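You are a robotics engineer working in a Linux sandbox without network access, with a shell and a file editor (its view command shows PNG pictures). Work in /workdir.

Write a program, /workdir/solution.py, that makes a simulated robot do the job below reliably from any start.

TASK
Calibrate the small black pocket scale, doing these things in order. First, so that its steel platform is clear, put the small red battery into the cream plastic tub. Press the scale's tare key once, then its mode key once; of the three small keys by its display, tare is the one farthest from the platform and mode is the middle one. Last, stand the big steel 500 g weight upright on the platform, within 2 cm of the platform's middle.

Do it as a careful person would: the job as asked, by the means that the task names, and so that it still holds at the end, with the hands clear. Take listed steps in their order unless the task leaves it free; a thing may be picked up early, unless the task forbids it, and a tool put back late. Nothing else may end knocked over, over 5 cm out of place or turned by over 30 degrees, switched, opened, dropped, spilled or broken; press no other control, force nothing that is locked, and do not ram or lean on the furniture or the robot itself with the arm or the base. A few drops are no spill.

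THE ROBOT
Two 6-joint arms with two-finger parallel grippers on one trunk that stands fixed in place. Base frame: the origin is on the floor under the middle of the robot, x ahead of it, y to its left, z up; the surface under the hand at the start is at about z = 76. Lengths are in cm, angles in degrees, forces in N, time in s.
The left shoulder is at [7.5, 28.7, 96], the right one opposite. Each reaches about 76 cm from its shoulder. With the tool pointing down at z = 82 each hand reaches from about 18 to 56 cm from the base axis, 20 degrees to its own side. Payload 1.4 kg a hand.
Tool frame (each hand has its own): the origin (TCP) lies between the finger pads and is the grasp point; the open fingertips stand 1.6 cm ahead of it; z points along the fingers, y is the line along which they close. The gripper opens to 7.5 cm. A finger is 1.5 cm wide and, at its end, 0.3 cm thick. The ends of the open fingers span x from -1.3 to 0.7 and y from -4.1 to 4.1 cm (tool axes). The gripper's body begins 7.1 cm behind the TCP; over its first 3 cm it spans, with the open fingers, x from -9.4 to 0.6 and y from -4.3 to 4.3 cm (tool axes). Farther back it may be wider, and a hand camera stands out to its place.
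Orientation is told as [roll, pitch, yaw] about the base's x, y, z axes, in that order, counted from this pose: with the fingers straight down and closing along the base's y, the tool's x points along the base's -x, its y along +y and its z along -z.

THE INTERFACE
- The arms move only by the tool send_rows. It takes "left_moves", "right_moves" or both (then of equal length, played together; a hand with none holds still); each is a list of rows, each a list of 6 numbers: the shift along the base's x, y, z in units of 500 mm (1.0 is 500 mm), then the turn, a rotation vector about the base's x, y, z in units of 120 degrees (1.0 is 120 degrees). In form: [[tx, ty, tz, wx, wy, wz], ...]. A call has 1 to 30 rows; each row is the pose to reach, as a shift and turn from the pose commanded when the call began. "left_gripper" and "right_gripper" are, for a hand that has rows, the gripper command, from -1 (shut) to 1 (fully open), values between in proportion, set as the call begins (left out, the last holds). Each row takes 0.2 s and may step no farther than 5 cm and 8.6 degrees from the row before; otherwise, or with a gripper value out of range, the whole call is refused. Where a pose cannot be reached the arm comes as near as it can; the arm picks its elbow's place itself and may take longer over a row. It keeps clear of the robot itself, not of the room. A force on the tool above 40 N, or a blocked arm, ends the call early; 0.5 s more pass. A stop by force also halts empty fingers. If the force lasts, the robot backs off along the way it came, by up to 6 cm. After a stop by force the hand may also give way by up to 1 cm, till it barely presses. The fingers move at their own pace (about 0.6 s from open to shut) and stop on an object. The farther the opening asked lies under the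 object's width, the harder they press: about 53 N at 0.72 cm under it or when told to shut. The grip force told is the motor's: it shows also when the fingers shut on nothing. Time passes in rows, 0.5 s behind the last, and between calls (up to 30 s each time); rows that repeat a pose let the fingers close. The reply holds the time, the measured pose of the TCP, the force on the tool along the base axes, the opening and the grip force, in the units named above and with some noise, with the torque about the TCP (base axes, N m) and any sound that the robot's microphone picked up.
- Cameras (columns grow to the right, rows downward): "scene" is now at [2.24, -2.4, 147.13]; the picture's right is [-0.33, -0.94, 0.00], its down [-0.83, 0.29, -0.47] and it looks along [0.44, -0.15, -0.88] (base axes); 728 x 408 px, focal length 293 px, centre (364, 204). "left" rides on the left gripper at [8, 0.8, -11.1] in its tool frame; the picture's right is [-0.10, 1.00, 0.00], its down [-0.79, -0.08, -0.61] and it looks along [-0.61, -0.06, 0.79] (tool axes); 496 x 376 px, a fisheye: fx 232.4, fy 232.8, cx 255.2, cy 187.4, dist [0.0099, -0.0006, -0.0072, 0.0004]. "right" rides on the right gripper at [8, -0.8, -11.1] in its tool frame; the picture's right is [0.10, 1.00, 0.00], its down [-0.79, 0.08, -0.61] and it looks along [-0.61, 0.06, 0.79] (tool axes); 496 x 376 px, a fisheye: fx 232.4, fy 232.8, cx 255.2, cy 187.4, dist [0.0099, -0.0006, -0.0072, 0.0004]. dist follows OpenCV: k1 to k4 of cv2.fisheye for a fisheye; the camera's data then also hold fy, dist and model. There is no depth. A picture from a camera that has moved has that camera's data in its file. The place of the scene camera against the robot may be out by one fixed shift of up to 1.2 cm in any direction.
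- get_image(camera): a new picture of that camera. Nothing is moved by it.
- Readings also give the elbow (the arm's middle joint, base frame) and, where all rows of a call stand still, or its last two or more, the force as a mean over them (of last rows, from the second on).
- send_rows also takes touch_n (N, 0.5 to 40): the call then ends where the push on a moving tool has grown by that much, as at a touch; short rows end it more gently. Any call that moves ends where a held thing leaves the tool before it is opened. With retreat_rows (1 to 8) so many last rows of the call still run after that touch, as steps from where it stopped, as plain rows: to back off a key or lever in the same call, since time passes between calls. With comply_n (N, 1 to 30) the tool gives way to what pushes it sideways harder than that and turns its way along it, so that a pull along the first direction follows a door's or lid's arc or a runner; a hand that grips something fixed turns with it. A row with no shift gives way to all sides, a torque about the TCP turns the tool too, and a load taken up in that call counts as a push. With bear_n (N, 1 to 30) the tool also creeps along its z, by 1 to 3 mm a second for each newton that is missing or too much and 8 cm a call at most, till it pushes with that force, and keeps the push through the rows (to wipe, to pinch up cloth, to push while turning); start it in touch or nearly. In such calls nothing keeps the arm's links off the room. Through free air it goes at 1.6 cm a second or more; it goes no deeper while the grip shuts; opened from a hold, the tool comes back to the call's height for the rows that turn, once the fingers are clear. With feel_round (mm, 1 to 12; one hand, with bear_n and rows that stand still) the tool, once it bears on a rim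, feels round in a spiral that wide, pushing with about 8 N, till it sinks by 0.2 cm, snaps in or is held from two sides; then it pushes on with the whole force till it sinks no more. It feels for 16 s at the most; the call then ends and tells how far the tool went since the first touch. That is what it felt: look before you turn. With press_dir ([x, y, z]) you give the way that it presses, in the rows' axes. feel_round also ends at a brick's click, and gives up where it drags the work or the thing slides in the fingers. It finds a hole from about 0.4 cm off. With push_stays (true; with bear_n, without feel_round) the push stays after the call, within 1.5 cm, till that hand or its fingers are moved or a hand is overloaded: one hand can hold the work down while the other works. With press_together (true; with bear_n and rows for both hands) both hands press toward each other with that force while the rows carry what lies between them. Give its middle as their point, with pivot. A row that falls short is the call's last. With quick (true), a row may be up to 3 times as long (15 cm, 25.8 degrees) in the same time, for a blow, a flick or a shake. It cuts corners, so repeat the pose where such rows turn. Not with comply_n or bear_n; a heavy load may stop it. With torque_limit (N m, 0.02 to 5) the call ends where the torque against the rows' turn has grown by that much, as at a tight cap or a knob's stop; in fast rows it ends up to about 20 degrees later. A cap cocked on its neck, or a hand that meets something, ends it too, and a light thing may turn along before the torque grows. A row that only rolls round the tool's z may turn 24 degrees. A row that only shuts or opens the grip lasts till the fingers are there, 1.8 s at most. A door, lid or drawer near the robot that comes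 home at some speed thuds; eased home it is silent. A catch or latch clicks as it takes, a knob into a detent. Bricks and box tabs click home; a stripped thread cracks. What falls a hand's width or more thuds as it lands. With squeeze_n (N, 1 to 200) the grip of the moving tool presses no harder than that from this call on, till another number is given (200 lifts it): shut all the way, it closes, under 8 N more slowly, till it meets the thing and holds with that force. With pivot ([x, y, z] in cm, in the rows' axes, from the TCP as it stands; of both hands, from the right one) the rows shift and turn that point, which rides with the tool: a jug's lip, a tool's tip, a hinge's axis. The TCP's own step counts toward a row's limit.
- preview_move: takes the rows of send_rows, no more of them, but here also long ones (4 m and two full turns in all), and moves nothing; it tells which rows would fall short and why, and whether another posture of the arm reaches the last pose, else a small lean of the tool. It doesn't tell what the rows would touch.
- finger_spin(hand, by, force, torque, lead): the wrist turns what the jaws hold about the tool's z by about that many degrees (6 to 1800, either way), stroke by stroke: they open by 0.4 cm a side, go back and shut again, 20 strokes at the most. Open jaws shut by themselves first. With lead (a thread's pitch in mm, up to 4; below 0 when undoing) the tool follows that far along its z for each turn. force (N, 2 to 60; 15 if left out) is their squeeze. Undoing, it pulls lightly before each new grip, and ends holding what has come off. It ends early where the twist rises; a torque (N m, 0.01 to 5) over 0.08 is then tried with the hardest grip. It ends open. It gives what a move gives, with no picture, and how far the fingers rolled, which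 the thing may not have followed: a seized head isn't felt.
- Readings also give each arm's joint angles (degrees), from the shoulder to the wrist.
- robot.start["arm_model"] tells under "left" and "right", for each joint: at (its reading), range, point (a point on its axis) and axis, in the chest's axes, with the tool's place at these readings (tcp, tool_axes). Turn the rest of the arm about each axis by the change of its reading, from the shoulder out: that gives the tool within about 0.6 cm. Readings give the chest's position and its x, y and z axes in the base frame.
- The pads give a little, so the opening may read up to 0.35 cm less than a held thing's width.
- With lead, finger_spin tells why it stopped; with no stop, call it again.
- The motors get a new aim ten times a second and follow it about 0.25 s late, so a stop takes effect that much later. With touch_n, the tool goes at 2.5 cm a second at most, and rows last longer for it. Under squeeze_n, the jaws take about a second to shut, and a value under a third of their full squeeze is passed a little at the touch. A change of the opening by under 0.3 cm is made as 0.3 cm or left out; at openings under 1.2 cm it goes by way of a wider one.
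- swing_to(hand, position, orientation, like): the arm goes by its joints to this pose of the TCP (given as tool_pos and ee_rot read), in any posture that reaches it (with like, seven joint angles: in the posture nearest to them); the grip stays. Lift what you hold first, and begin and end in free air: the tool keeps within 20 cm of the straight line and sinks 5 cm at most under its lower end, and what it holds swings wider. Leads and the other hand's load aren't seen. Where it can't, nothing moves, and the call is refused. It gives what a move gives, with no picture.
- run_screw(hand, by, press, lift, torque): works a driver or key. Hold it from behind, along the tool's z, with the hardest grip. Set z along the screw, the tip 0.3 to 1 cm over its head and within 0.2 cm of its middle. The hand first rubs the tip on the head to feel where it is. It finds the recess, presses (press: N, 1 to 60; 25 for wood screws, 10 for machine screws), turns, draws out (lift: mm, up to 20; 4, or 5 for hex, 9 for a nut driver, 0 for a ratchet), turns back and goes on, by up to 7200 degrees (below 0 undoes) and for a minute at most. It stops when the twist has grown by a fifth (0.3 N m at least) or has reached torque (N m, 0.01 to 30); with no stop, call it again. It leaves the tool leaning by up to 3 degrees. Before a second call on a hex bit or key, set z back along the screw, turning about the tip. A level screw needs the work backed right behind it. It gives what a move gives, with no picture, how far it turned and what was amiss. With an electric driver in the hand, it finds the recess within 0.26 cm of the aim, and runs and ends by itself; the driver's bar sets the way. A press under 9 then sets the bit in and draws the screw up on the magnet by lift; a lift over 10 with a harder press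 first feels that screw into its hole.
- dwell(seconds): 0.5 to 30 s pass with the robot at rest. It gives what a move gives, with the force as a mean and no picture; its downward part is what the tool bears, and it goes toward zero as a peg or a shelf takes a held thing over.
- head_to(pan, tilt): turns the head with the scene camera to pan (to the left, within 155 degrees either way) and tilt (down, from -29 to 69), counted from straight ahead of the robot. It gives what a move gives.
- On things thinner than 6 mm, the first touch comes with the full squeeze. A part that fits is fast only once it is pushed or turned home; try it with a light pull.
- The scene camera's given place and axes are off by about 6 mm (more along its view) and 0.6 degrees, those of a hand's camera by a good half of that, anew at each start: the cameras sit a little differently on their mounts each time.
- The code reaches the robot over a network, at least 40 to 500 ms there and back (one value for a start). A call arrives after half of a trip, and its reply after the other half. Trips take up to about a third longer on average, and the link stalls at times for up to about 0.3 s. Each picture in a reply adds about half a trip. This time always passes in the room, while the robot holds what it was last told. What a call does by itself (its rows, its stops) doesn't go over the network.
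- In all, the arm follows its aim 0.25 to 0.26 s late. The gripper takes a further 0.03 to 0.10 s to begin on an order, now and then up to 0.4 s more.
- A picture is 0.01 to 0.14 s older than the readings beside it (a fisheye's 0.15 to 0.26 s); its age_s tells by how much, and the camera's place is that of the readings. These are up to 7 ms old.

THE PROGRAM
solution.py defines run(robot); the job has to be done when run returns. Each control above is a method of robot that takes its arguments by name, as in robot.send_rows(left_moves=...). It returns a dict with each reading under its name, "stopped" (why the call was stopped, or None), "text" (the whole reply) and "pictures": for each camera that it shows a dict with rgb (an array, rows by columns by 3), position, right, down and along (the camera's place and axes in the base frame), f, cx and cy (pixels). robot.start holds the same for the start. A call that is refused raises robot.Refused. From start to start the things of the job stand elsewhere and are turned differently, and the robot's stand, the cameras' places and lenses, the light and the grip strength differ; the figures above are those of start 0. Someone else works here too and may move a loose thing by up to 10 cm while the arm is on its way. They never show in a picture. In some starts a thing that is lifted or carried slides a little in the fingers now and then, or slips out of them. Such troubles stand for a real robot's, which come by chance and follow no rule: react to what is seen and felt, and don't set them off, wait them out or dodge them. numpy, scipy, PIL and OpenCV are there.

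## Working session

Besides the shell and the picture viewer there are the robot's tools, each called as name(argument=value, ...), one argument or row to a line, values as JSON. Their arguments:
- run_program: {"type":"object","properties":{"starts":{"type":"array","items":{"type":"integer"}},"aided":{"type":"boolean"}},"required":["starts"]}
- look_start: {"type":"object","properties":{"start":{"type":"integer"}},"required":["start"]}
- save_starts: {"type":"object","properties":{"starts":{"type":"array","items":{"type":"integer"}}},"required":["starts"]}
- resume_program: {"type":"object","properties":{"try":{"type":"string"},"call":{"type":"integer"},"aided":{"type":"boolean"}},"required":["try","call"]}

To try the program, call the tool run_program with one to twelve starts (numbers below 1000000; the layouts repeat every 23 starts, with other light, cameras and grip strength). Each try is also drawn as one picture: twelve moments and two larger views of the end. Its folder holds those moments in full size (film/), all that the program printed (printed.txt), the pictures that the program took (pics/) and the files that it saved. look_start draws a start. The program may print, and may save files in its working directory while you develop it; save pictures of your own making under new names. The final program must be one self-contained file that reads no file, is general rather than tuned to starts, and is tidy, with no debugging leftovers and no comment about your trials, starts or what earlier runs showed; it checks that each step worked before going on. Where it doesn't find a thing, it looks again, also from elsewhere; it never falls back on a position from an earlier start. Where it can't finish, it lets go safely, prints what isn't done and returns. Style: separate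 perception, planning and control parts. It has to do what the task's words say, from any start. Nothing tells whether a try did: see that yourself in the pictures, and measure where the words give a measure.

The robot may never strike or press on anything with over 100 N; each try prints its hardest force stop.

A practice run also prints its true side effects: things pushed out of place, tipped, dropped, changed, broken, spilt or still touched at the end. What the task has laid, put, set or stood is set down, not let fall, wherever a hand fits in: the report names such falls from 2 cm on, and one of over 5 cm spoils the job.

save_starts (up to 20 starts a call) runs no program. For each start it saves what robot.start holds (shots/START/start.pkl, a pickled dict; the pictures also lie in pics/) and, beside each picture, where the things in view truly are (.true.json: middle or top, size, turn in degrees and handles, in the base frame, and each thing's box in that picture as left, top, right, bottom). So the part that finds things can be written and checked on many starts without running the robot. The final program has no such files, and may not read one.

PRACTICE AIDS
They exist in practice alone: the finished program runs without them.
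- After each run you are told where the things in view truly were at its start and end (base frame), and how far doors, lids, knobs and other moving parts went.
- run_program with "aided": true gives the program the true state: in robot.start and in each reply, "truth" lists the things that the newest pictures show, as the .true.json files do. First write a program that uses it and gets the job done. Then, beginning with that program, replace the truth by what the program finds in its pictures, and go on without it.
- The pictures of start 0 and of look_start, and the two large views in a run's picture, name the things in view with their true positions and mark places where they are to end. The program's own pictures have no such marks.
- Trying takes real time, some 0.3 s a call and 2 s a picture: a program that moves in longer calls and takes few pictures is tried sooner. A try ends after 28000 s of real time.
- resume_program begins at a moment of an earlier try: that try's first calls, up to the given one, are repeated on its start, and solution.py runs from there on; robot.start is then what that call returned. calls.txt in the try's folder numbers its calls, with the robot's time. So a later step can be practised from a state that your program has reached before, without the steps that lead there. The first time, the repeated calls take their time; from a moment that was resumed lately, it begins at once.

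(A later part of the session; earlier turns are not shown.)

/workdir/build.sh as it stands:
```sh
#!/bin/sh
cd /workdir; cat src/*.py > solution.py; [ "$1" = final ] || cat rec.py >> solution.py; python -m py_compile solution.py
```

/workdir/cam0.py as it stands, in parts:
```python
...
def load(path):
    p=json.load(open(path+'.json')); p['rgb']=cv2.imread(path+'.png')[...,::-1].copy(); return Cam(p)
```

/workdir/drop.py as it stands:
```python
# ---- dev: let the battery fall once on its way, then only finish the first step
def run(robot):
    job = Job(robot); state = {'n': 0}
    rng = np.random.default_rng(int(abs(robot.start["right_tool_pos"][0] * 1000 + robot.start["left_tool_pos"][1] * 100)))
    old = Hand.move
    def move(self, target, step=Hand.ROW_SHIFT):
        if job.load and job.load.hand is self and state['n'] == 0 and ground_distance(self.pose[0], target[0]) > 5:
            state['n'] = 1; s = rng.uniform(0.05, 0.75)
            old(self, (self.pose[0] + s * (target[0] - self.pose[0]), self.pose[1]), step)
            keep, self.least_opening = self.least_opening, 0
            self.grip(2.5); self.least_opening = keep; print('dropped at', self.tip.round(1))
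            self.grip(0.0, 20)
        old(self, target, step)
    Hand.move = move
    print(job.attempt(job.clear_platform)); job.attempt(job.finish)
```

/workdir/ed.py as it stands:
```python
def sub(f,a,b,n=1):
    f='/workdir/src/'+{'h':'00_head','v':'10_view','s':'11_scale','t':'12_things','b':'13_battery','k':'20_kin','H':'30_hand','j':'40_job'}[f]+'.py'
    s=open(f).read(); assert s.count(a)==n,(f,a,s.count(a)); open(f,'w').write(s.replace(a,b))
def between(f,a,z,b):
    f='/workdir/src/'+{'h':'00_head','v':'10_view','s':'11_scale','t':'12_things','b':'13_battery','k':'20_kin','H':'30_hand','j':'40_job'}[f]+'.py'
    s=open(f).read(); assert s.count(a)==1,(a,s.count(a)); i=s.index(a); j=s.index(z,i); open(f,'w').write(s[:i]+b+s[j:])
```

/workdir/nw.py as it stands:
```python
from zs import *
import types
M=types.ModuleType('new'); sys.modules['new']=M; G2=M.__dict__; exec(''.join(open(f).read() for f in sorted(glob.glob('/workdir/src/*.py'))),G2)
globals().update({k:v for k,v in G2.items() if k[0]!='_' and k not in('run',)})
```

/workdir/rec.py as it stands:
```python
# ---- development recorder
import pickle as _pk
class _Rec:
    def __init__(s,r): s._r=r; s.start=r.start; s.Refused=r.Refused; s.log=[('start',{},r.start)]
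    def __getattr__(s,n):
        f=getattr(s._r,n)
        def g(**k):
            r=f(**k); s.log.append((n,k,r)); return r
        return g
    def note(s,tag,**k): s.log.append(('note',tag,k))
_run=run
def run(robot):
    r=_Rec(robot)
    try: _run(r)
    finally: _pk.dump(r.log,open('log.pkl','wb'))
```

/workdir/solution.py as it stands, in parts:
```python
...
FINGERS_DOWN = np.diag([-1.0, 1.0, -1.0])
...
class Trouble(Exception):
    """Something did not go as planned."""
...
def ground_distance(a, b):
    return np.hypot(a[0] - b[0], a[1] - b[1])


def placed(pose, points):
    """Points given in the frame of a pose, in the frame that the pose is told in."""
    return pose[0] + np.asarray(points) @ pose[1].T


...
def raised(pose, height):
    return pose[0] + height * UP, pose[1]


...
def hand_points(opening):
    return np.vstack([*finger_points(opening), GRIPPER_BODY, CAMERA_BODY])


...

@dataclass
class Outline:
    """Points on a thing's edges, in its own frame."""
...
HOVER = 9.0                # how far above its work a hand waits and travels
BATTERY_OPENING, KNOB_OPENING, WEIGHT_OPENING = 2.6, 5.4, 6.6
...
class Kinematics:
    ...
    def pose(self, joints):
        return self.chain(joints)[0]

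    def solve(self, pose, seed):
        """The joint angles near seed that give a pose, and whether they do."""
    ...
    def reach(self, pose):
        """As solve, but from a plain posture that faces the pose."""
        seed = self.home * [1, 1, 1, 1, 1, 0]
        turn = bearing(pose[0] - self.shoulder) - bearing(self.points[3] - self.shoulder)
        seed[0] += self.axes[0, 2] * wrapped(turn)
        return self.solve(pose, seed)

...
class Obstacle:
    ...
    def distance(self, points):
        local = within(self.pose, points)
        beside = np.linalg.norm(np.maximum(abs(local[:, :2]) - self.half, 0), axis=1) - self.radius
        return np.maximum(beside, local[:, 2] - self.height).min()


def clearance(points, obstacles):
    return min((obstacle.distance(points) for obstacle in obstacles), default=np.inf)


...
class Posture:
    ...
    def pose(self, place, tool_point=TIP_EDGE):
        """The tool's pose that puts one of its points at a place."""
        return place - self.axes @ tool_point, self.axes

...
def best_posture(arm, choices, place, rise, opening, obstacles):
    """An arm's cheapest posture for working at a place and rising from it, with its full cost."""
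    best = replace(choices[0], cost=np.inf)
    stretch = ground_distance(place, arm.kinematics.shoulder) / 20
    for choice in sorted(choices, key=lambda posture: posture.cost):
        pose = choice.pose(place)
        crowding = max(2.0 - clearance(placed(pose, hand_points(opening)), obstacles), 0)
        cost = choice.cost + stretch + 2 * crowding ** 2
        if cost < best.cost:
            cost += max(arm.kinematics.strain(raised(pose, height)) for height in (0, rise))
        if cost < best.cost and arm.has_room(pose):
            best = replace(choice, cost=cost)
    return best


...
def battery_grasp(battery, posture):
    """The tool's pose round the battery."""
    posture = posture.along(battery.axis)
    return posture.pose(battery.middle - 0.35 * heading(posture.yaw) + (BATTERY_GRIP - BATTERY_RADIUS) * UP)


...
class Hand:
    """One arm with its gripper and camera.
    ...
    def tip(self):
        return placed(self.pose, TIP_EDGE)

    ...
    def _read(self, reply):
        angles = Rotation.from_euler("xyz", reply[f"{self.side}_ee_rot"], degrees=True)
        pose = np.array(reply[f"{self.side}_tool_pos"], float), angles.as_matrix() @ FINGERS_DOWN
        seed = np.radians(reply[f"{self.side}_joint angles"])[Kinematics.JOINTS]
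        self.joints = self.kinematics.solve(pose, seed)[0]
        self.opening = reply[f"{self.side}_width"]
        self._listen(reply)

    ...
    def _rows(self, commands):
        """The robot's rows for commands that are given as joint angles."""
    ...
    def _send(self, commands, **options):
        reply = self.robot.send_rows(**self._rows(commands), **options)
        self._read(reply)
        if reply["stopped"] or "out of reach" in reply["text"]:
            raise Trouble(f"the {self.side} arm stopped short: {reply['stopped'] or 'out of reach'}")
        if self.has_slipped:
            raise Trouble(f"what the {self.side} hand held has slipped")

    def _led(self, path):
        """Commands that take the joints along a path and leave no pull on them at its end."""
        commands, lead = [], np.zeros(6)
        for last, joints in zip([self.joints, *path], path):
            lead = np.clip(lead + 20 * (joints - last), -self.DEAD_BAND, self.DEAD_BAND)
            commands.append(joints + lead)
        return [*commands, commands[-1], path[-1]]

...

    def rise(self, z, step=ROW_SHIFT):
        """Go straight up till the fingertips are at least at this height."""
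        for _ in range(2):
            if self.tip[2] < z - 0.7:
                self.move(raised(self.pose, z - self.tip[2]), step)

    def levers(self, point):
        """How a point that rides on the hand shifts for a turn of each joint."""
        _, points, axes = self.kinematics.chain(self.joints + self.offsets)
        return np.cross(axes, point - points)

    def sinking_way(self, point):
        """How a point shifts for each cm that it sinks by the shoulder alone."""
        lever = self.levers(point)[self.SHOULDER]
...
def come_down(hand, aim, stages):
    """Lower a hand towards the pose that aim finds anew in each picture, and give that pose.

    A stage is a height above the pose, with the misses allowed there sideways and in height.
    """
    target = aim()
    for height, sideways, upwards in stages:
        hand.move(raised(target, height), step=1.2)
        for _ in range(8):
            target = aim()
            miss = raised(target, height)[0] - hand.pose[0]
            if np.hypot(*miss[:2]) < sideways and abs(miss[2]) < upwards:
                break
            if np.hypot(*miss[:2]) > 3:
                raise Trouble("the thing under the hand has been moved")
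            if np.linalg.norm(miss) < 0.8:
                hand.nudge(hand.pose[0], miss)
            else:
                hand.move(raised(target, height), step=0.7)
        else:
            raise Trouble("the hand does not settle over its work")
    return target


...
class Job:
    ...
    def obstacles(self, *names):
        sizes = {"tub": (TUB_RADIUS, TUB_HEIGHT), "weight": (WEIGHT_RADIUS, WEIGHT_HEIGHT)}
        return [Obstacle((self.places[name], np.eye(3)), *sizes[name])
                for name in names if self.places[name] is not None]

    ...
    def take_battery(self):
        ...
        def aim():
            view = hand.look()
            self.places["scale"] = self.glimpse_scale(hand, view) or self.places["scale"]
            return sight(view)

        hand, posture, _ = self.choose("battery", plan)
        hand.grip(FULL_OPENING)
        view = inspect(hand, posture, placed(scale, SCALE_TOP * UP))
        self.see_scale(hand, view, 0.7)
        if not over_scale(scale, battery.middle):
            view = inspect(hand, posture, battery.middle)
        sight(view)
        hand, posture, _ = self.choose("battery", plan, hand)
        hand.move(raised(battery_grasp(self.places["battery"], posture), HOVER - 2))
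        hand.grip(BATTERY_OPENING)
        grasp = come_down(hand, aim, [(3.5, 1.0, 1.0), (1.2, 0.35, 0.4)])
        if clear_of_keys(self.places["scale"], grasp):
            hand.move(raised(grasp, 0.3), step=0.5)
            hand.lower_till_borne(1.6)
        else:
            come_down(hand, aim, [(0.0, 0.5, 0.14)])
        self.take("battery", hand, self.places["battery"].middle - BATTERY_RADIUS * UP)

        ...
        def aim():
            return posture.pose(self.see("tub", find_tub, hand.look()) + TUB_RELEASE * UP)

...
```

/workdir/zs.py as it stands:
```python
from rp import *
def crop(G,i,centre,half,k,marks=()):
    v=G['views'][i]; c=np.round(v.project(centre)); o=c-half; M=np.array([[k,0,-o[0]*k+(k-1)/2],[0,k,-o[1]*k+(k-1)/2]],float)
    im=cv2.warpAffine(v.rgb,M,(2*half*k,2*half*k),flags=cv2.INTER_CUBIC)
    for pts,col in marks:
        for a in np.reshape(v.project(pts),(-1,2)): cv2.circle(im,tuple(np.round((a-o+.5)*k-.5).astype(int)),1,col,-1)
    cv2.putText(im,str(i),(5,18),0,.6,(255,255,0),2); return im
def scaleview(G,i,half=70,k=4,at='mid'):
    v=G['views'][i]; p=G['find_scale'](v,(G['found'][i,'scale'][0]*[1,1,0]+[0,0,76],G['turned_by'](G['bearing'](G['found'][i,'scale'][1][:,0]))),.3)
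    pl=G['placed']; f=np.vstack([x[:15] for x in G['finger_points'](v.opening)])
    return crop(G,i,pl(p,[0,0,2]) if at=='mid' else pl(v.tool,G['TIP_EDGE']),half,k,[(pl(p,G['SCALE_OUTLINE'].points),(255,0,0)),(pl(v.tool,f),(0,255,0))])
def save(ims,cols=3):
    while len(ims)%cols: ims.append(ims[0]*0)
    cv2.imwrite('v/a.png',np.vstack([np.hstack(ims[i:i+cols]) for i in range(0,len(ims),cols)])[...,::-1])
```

```bash
cd /workdir && cp -r src src_ctx6 && cat > e1.py <<'EOF'
from ed import *
sub('k','''        crowding = max(2.0 - clearance(placed(pose, hand_points(opening)), obstacles), 0)
        cost = choice.cost + stretch + 2 * crowding ** 2
''','''        room = clearance(placed(pose, hand_points(opening)), obstacles)
        cost = choice.cost + stretch + 2 * max(2.0 - room, 0) ** 2 if room > -0.4 else np.inf
''')
sub('j','''        hand.move(raised(target, height), step=1.2)
        for _ in range(8):
            target = aim()
            miss = raised(target, height)[0] - hand.pose[0]
            if np.hypot(*miss[:2]) < sideways and abs(miss[2]) < upwards:
                break
            if np.hypot(*miss[:2]) > 3:
                raise Trouble("the thing under the hand has been moved")
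''','''        hand.move(raised(target, height), step=1.2)
        first = target
        for _ in range(8):
            target = aim()
            miss = raised(target, height)[0] - hand.pose[0]
            if np.hypot(*miss[:2]) < sideways and abs(miss[2]) < upwards:
                break
            if ground_distance(target[0], first[0]) > 3:
                raise Trouble("the thing under the hand has moved")
''')
between('H','    def rise(self','    def levers','''    def rise(self, z, step=ROW_SHIFT):
        """Go straight up till the fingertips are at least at this height, or as the joints allow."""
        for _ in range(2):
            if self.tip[2] > z - 0.7:
                return
            target = raised(self.pose, z - self.tip[2])
            if self.kinematics.reach(target)[1]:
                self.move(target, step)
            else:
                nearest = self.kinematics.solve(target, self.joints + self.offsets)[0]
                self._send(self._led(np.linspace(self.joints, nearest - self.offsets, 16)[1:]))

''')
EOF
python e1.py && cat src/*.py drop.py rec.py > solution.py && python -m py_compile solution.py && python t20.py 2>&1 | tail -30 | cut -c1-200
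```

```text
0 Bl-86/18/0=2.7 -15/22/0=1.8 Kr0/30/0=1.8 Wr29/20/0=1.6 0/20/0=2.1
1 Bl22/18/0=2.8 -30/22/0=1.9 Kr0/30/0=2.2 Wr23/20/0=2.1 0/20/0=2.5
2 Bl-49/18/0=2.7 -14/22/0=2.1 Kr0/30/0=2.4 Wr28/27/0=2.6 0/27/0=2.7
3 Bl-18/18/0=2.7 -30/22/0=2.0 Kr0/30/0=2.4 Wr6/20/0=1.9 15/20/0=2.9
4 Br-61/10/0=1.3 29/22/0=2.1 Kr-45/30/0=1.7 Wr-37/12/0=1.7 -45/12/0=1.5
5 Bl-34/10/0=2.2 5/22/0=2.0 Kl0/30/0=2.1 Wr32/20/0=1.6 15/20/0=2.8
6 Bl-102/26/0=3.2 -13/22/0=1.6 Kr0/30/0=2.2 Wr10/20/0=1.5 0/20/0=2.5
7 Bl-77/18/0=2.6 -34/22/0=1.5 Kr0/30/0=2.2 Wr16/20/0=2.0 0/20/0=2.5
8 Bl-120/10/8=3.7 0/22/0=1.8 Kr0/30/0=2.2 Wr25/20/0=2.0 0/20/0=2.5
9 Bl-70/26/0=3.2 -13/22/0=2.3 Kr0/30/0=2.4 Wr17/20/0=2.1 15/20/0=2.9
10 Bl6/18/0=2.7 -15/22/0=2.0 Kr0/30/0=2.0 Wr-3/20/0=1.7 0/20/0=2.3
11 Bl-98/10/0=2.2 -36/22/0=1.5 Kr0/30/0=2.0 Wr29/20/0=1.5 0/20/0=2.3
12 Bl-117/10/8=3.7 -17/22/0=2.3* Kr0/30/0=2.2 Wr1/20/0=2.4 0/20/0=2.5
13 Bl-22/18/0=2.7 -16/22/0=1.9 Kr0/30/0=2.2 Wr25/20/0=2.3 0/20/0=2.5
14 Bl2/18/0=2.6 -24/22/0=1.8 Kr0/30/0=2.4 Wr14/20/0=2.3 15/20/0=2.9
15 Bl-6/10/0=2.3 -12/22/0=1.5 Kl0/30/0=2.1 Wr16/20/0=1.8 15/20/0=2.8
16 Bl45/10/0=2.5 -17/22/0=1.7 Kl0/30/0=2.1 Wr17/20/0=2.2 15/20/0=2.8
17 Bl-63/10/0=2.4 -37/22/0=1.9 Kr0/30/0=1.8 Wr6/20/0=1.6 0/20/0=2.1
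18 Bl-17/10/0=2.2 -31/22/0=1.9 Kr0/30/0=2.2 Wr12/20/0=2.0 0/20/0=2.5
19 Bl-13/34/0=4.4 -18/22/0=2.1 Kr0/30/0=2.6 Wr16/34/0=3.2 0/34/0=2.9
20 Bl-3/10/0=2.3 -43/22/0=1.7 Kr0/30/0=1.8 Wr22/20/0=2.0 0/20/0=2.1
21 Bl-24/10/0=2.2 -33/22/0=1.6 Kr0/30/0=2.0 Wr16/20/0=1.8 0/20/0=2.3
22 Bl-39/10/0=2.1 -28/22/0=1.8 Kr0/30/0=2.0 Wr19/20/0=1.7 0/20/0=2.3
```

```bash
cd /workdir && cat > e2.py <<'EOF'
from ed import *
sub('k','''        room = clearance(placed(pose, hand_points(opening)), obstacles)
        cost = choice.cost + stretch + 2 * max(2.0 - room, 0) ** 2 if room > -0.4 else np.inf
''','''        crowding = max(2.0 - clearance(pose, opening, obstacles), 0)
        cost = choice.cost + stretch + 2 * crowding ** 2
''')
between('k','def clearance(','@dataclass\nclass Posture','''def clearance(pose, opening, obstacles):
    """How near the hand comes to any of the obstacles."""
    points = placed(pose, hand_points(opening))
    return min((obstacle.distance(points) for obstacle in obstacles), default=np.inf)


''')
sub('j','''        hand.move(raised(battery_grasp(self.places["battery"], posture), HOVER - 2))
''','''        grasp = battery_grasp(self.places["battery"], posture)
        if clearance(grasp, BATTERY_OPENING, self.obstacles("tub", "weight")) < -0.4:
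            raise Trouble("the fingers have no room beside the battery")
        hand.move(raised(grasp, HOVER - 2))
''')
EOF
python e2.py && grep -n "clearance(" src/* && cat src/*.py drop.py rec.py > solution.py && python -m py_compile solution.py
```

```text
src/20_kin.py:86:def clearance(pose, opening, obstacles):
src/20_kin.py:132:        crowding = max(2.0 - clearance(pose, opening, obstacles), 0)
src/40_job.py:336:        if clearance(grasp, BATTERY_OPENING, self.obstacles("tub", "weight")) < -0.4:
```

run_program(
  starts=[19],
  aided=true,
)

```text
start 19: the program ran to its end; ended at 215 s after 86 calls; force stops 0; side effects: cell on the floor; picture: runs/029_start19/film.png
truly, at the start (base frame, cm): battery middle [55.6, 1.0, 78.6], turned 167.0 degrees; spent battery tub middle [46.5, 16.3, 79.0], turned -147.0 degrees; calibration weight middle [52.3, -16.0, 79.3], turned -49.0 degrees; pocket scale platform top [54.9, 0.0, 78.1], turned -90.0 degrees; pocket scale middle [53.5, 0.0, 77.1], turned -90.0 degrees; weighing dish middle [65.5, 27.5, 77.1], turned -90.0 degrees
truly, at the end (base frame, cm): spent battery tub middle [46.5, 16.3, 79.0], turned -147.0 degrees; calibration weight middle [52.3, -16.0, 79.3], turned -49.0 degrees; pocket scale platform top [54.9, 0.0, 78.1], turned -90.0 degrees; tester slider middle [64.5, -33.7, 77.7], slid to 0.0 (shut 0.0, open 2.0)
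truly, parts that move: tester slider slides from 0 (shut) to 20 (open) mm: 0 at the start, 0 to 0 on the way, 0 at the end; left work table drawer slides from 0 (shut) to 661 (open) mm: 0 at the start, 0 to 0 on the way, 0 at the end; right work table drawer slides from 0 (shut) to 661 (open) mm: 0 at the start, 0 to 0 on the way, 0 at the end; tare key slides from 0 (shut) to 1 (open) mm: -0 at the start, -0 to -0 on the way, -0 at the end; mode key slides from 0 (shut) to 1 (open) mm: -0 at the start, -0 to -0 on the way, -0 at the end; power key slides from 0 (shut) to 1 (open) mm: -0 at the start, -0 to -0 on the way, -0 at the end
dropped at [54.2  4.2 85.3]
Trouble: what the left hand held has slipped.
Trouble: the battery is not where it was last seen.
Trouble: the battery is out of reach.
Trouble: the battery is out of reach.
Trouble: the battery is out of reach.
Trouble: the battery is out of reach.
Trouble: the battery is out of reach.
Trouble: the battery is out of reach.
False
```

```bash
cd /workdir && ./build.sh final && cat > t62.py <<'EOF'
import pickle, numpy as np
from solution import *
log=pickle.load(open('runs/028_start19/log.pkl','rb'))
start=log[0][2]; last=[r for n,k,r in log if n=='send_rows'][-1]
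class R:
    def __init__(s): s.start=start
h=Hand(R(),'left'); h._read(last)
print(np.degrees(h.joints).round(1), h.tip.round(1), np.degrees(h.kinematics.limits).round())
def send(c,**k):
    rows=np.array(h._rows(c)['left_moves']); d=np.diff(np.vstack([np.zeros(6),rows]),axis=0)
    print('rows',len(rows),'max step',np.linalg.norm(d[:,:3],axis=1).max()*50,np.linalg.norm(d[:,3:],axis=1).max()*120)
    h.joints=np.array(c[-1]); print(np.degrees(h.joints).round(1), h.tip.round(1))
h._send=send
h.rise(85,1.2)
h.move((np.array([26,32,101.]),FINGERS_DOWN))
EOF
python t62.py; awk 'length>120{print FILENAME": "FNR": "length}' src/*.py; awk 'length>110' solution.py | wc -l; python -m pyflakes solution.py 2>&1 | head
```

```text
[ 29.4  69.9  37.4  71.2 108.9  63.6] [50.8  6.8 77.3] [[-148.  -88.    2.  -88.    2. -118.]
 [ 173.  118.  175.   88.  178.  118.]]
rows 17 max step 0.6791595472366312 1.4327323632082294
[ 29.4  74.1  11.7  88.  108.9  63.5] [52.2  6.  84.8]
rows 26 max step 3.753326901031996 4.446732941364705
[ -4.7  -5.7 103.2  82.5  90.   -4.7] [25.5 32.  99.3]
9
python3.13: No module named pyflakes
```

```bash
cd /workdir && cat > unused.py <<'EOF'
import ast, re, collections
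s=open('solution.py').read(); t=ast.parse(s)
use=collections.Counter()
for n in ast.walk(t):
    if isinstance(n,ast.Name) and isinstance(n.ctx,ast.Load): use[n.id]+=1
    if isinstance(n,ast.Attribute) and isinstance(n.ctx,ast.Load): use[n.attr]+=1
for n in ast.walk(t):
    if isinstance(n,(ast.FunctionDef,ast.ClassDef)) and not use[n.name] and not n.name.startswith('__'): print('def',n.name)
    if isinstance(n,ast.Name) and isinstance(n.ctx,ast.Store) and not use[n.id] and n.id!='_': print('name',n.id,n.lineno)
    if isinstance(n,ast.Attribute) and isinstance(n.ctx,ast.Store) and not use[n.attr]: print('attr',n.attr,n.lineno)
    if isinstance(n,ast.alias) and not use[n.asname or n.name]: print('import',n.name)
    if isinstance(n,ast.FunctionDef):
        loads={m.id for m in ast.walk(n) if isinstance(m,ast.Name) and isinstance(m.ctx,ast.Load)}
        for a in n.args.args:
            if a.arg not in loads and a.arg!='self': print('arg',n.name,a.arg)
        for m in ast.walk(n):
            if isinstance(m,ast.Name) and isinstance(m.ctx,ast.Store) and m.id not in loads and m.id!='_': print('local',n.name,m.id)
EOF
python unused.py; awk 'length>110{print FILENAME": "FNR": "$0}' src/*.py; cat disp.py; ls runs/029_start19 runs/029_start19/pics | head -30; ./build.sh
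```

```text
def run
src/11_scale.py: 90:         return fit.visible > least_visible and axes[2, 2] > np.cos(np.radians(10)) and abs(position[2] - TABLE_Z) < 3
src/11_scale.py: 93:     fits = (fit_outline(view, image, SCALE_OUTLINE, guess, (0.7, 0.4, 0.25, 0.15, 0.12), 8, [0.02] * 3 + [10] * 3)
src/13_battery.py: 33:         points = [top + (along + a) * axis + (across + b) * side for a in (-0.15, 0, 0.15) for b in (-0.15, 0, 0.15)]
src/20_kin.py: 183:     choices = postures(bearing(tub - arm.kinematics.shoulder), FREE_TURNS, {22: 0, 15: 0.5, 29: 0.5, 8: 1.5, 36: 1.5})
src/20_kin.py: 223:     return [rim + draw * axis + rotation(angle * np.cross(axis, UP)) @ arm for angle in np.linspace(0, np.pi / 2, 7)]
src/40_job.py: 313:             return [battery_posture(arm, self.places["battery"], self.places["scale"], self.obstacles("tub", "weight")),
src/40_job.py: 420:         scale = self.see_scale(hand, inspect(hand, placing, placed(scale, PLATFORM + 1.5 * UP)), weight=weight)
src/40_job.py: 438:             return [across_posture(arm, placed(fallen, FALLEN_KNOB), fallen[1][:, 0], KNOB_OPENING, obstacles)]
src/40_job.py: 475:             "scale", lambda arm: [platform_posture(arm, scale, self.obstacles("tub"), lean_of(load.axes))], hand)
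"""python disp.py RUNPREFIX : the display at the end of each run"""
from zs import *
import os
ims=[]
for d in sorted(sum((glob.glob(f'runs/{p}*') for p in sys.argv[1:]),[])):
    r=os.path.basename(d); G=replay(r+'',quiet=True); log=G['R'].log
    ks=[i for (i,n),p in G['found'].items() if n=='scale' and p is not None]
    clicks=[i for i,(n,k,x) in enumerate(log) if x.get('heard')]
    for i in ks[-1:]:
        v=G['views'][i]; v.hidden[:]=False; p=G['find_scale'](v.without(G['weight_body'](G['placed'](G['found'][i,'scale'],G['PLATFORM']))),G['found'][i,'scale'],.3) or G['found'][i,'scale']
        u,w=np.meshgrid(np.linspace(-2.9,-5.6,108),np.linspace(3,-3,240),indexing='ij')
        px=v.project(G['placed'](p,np.dstack([u,w,np.full_like(u,2.03)]))).astype(np.float32)
        im=cv2.remap(v.rgb,px[...,0],px[...,1],cv2.INTER_CUBIC); cv2.putText(im,r+' c%d'%len(clicks),(2,12),0,.45,(255,0,0),1); ims.append(im)
save(ims,4)
runs/029_start19:
calls.txt
film
film.png
log.pkl
pics
printed.txt
solution.py

runs/029_start19/pics:
000_left.json
000_left.png
000_right.json
000_right.png
000_scene.json
000_scene.png
005_scene.json
005_scene.png
010_left.json
010_left.png
013_left.json
013_left.png
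016_left.json
016_left.png
018_left.json
018_left.png
038_left.json
038_left.png
042_left.json
042_left.png
```

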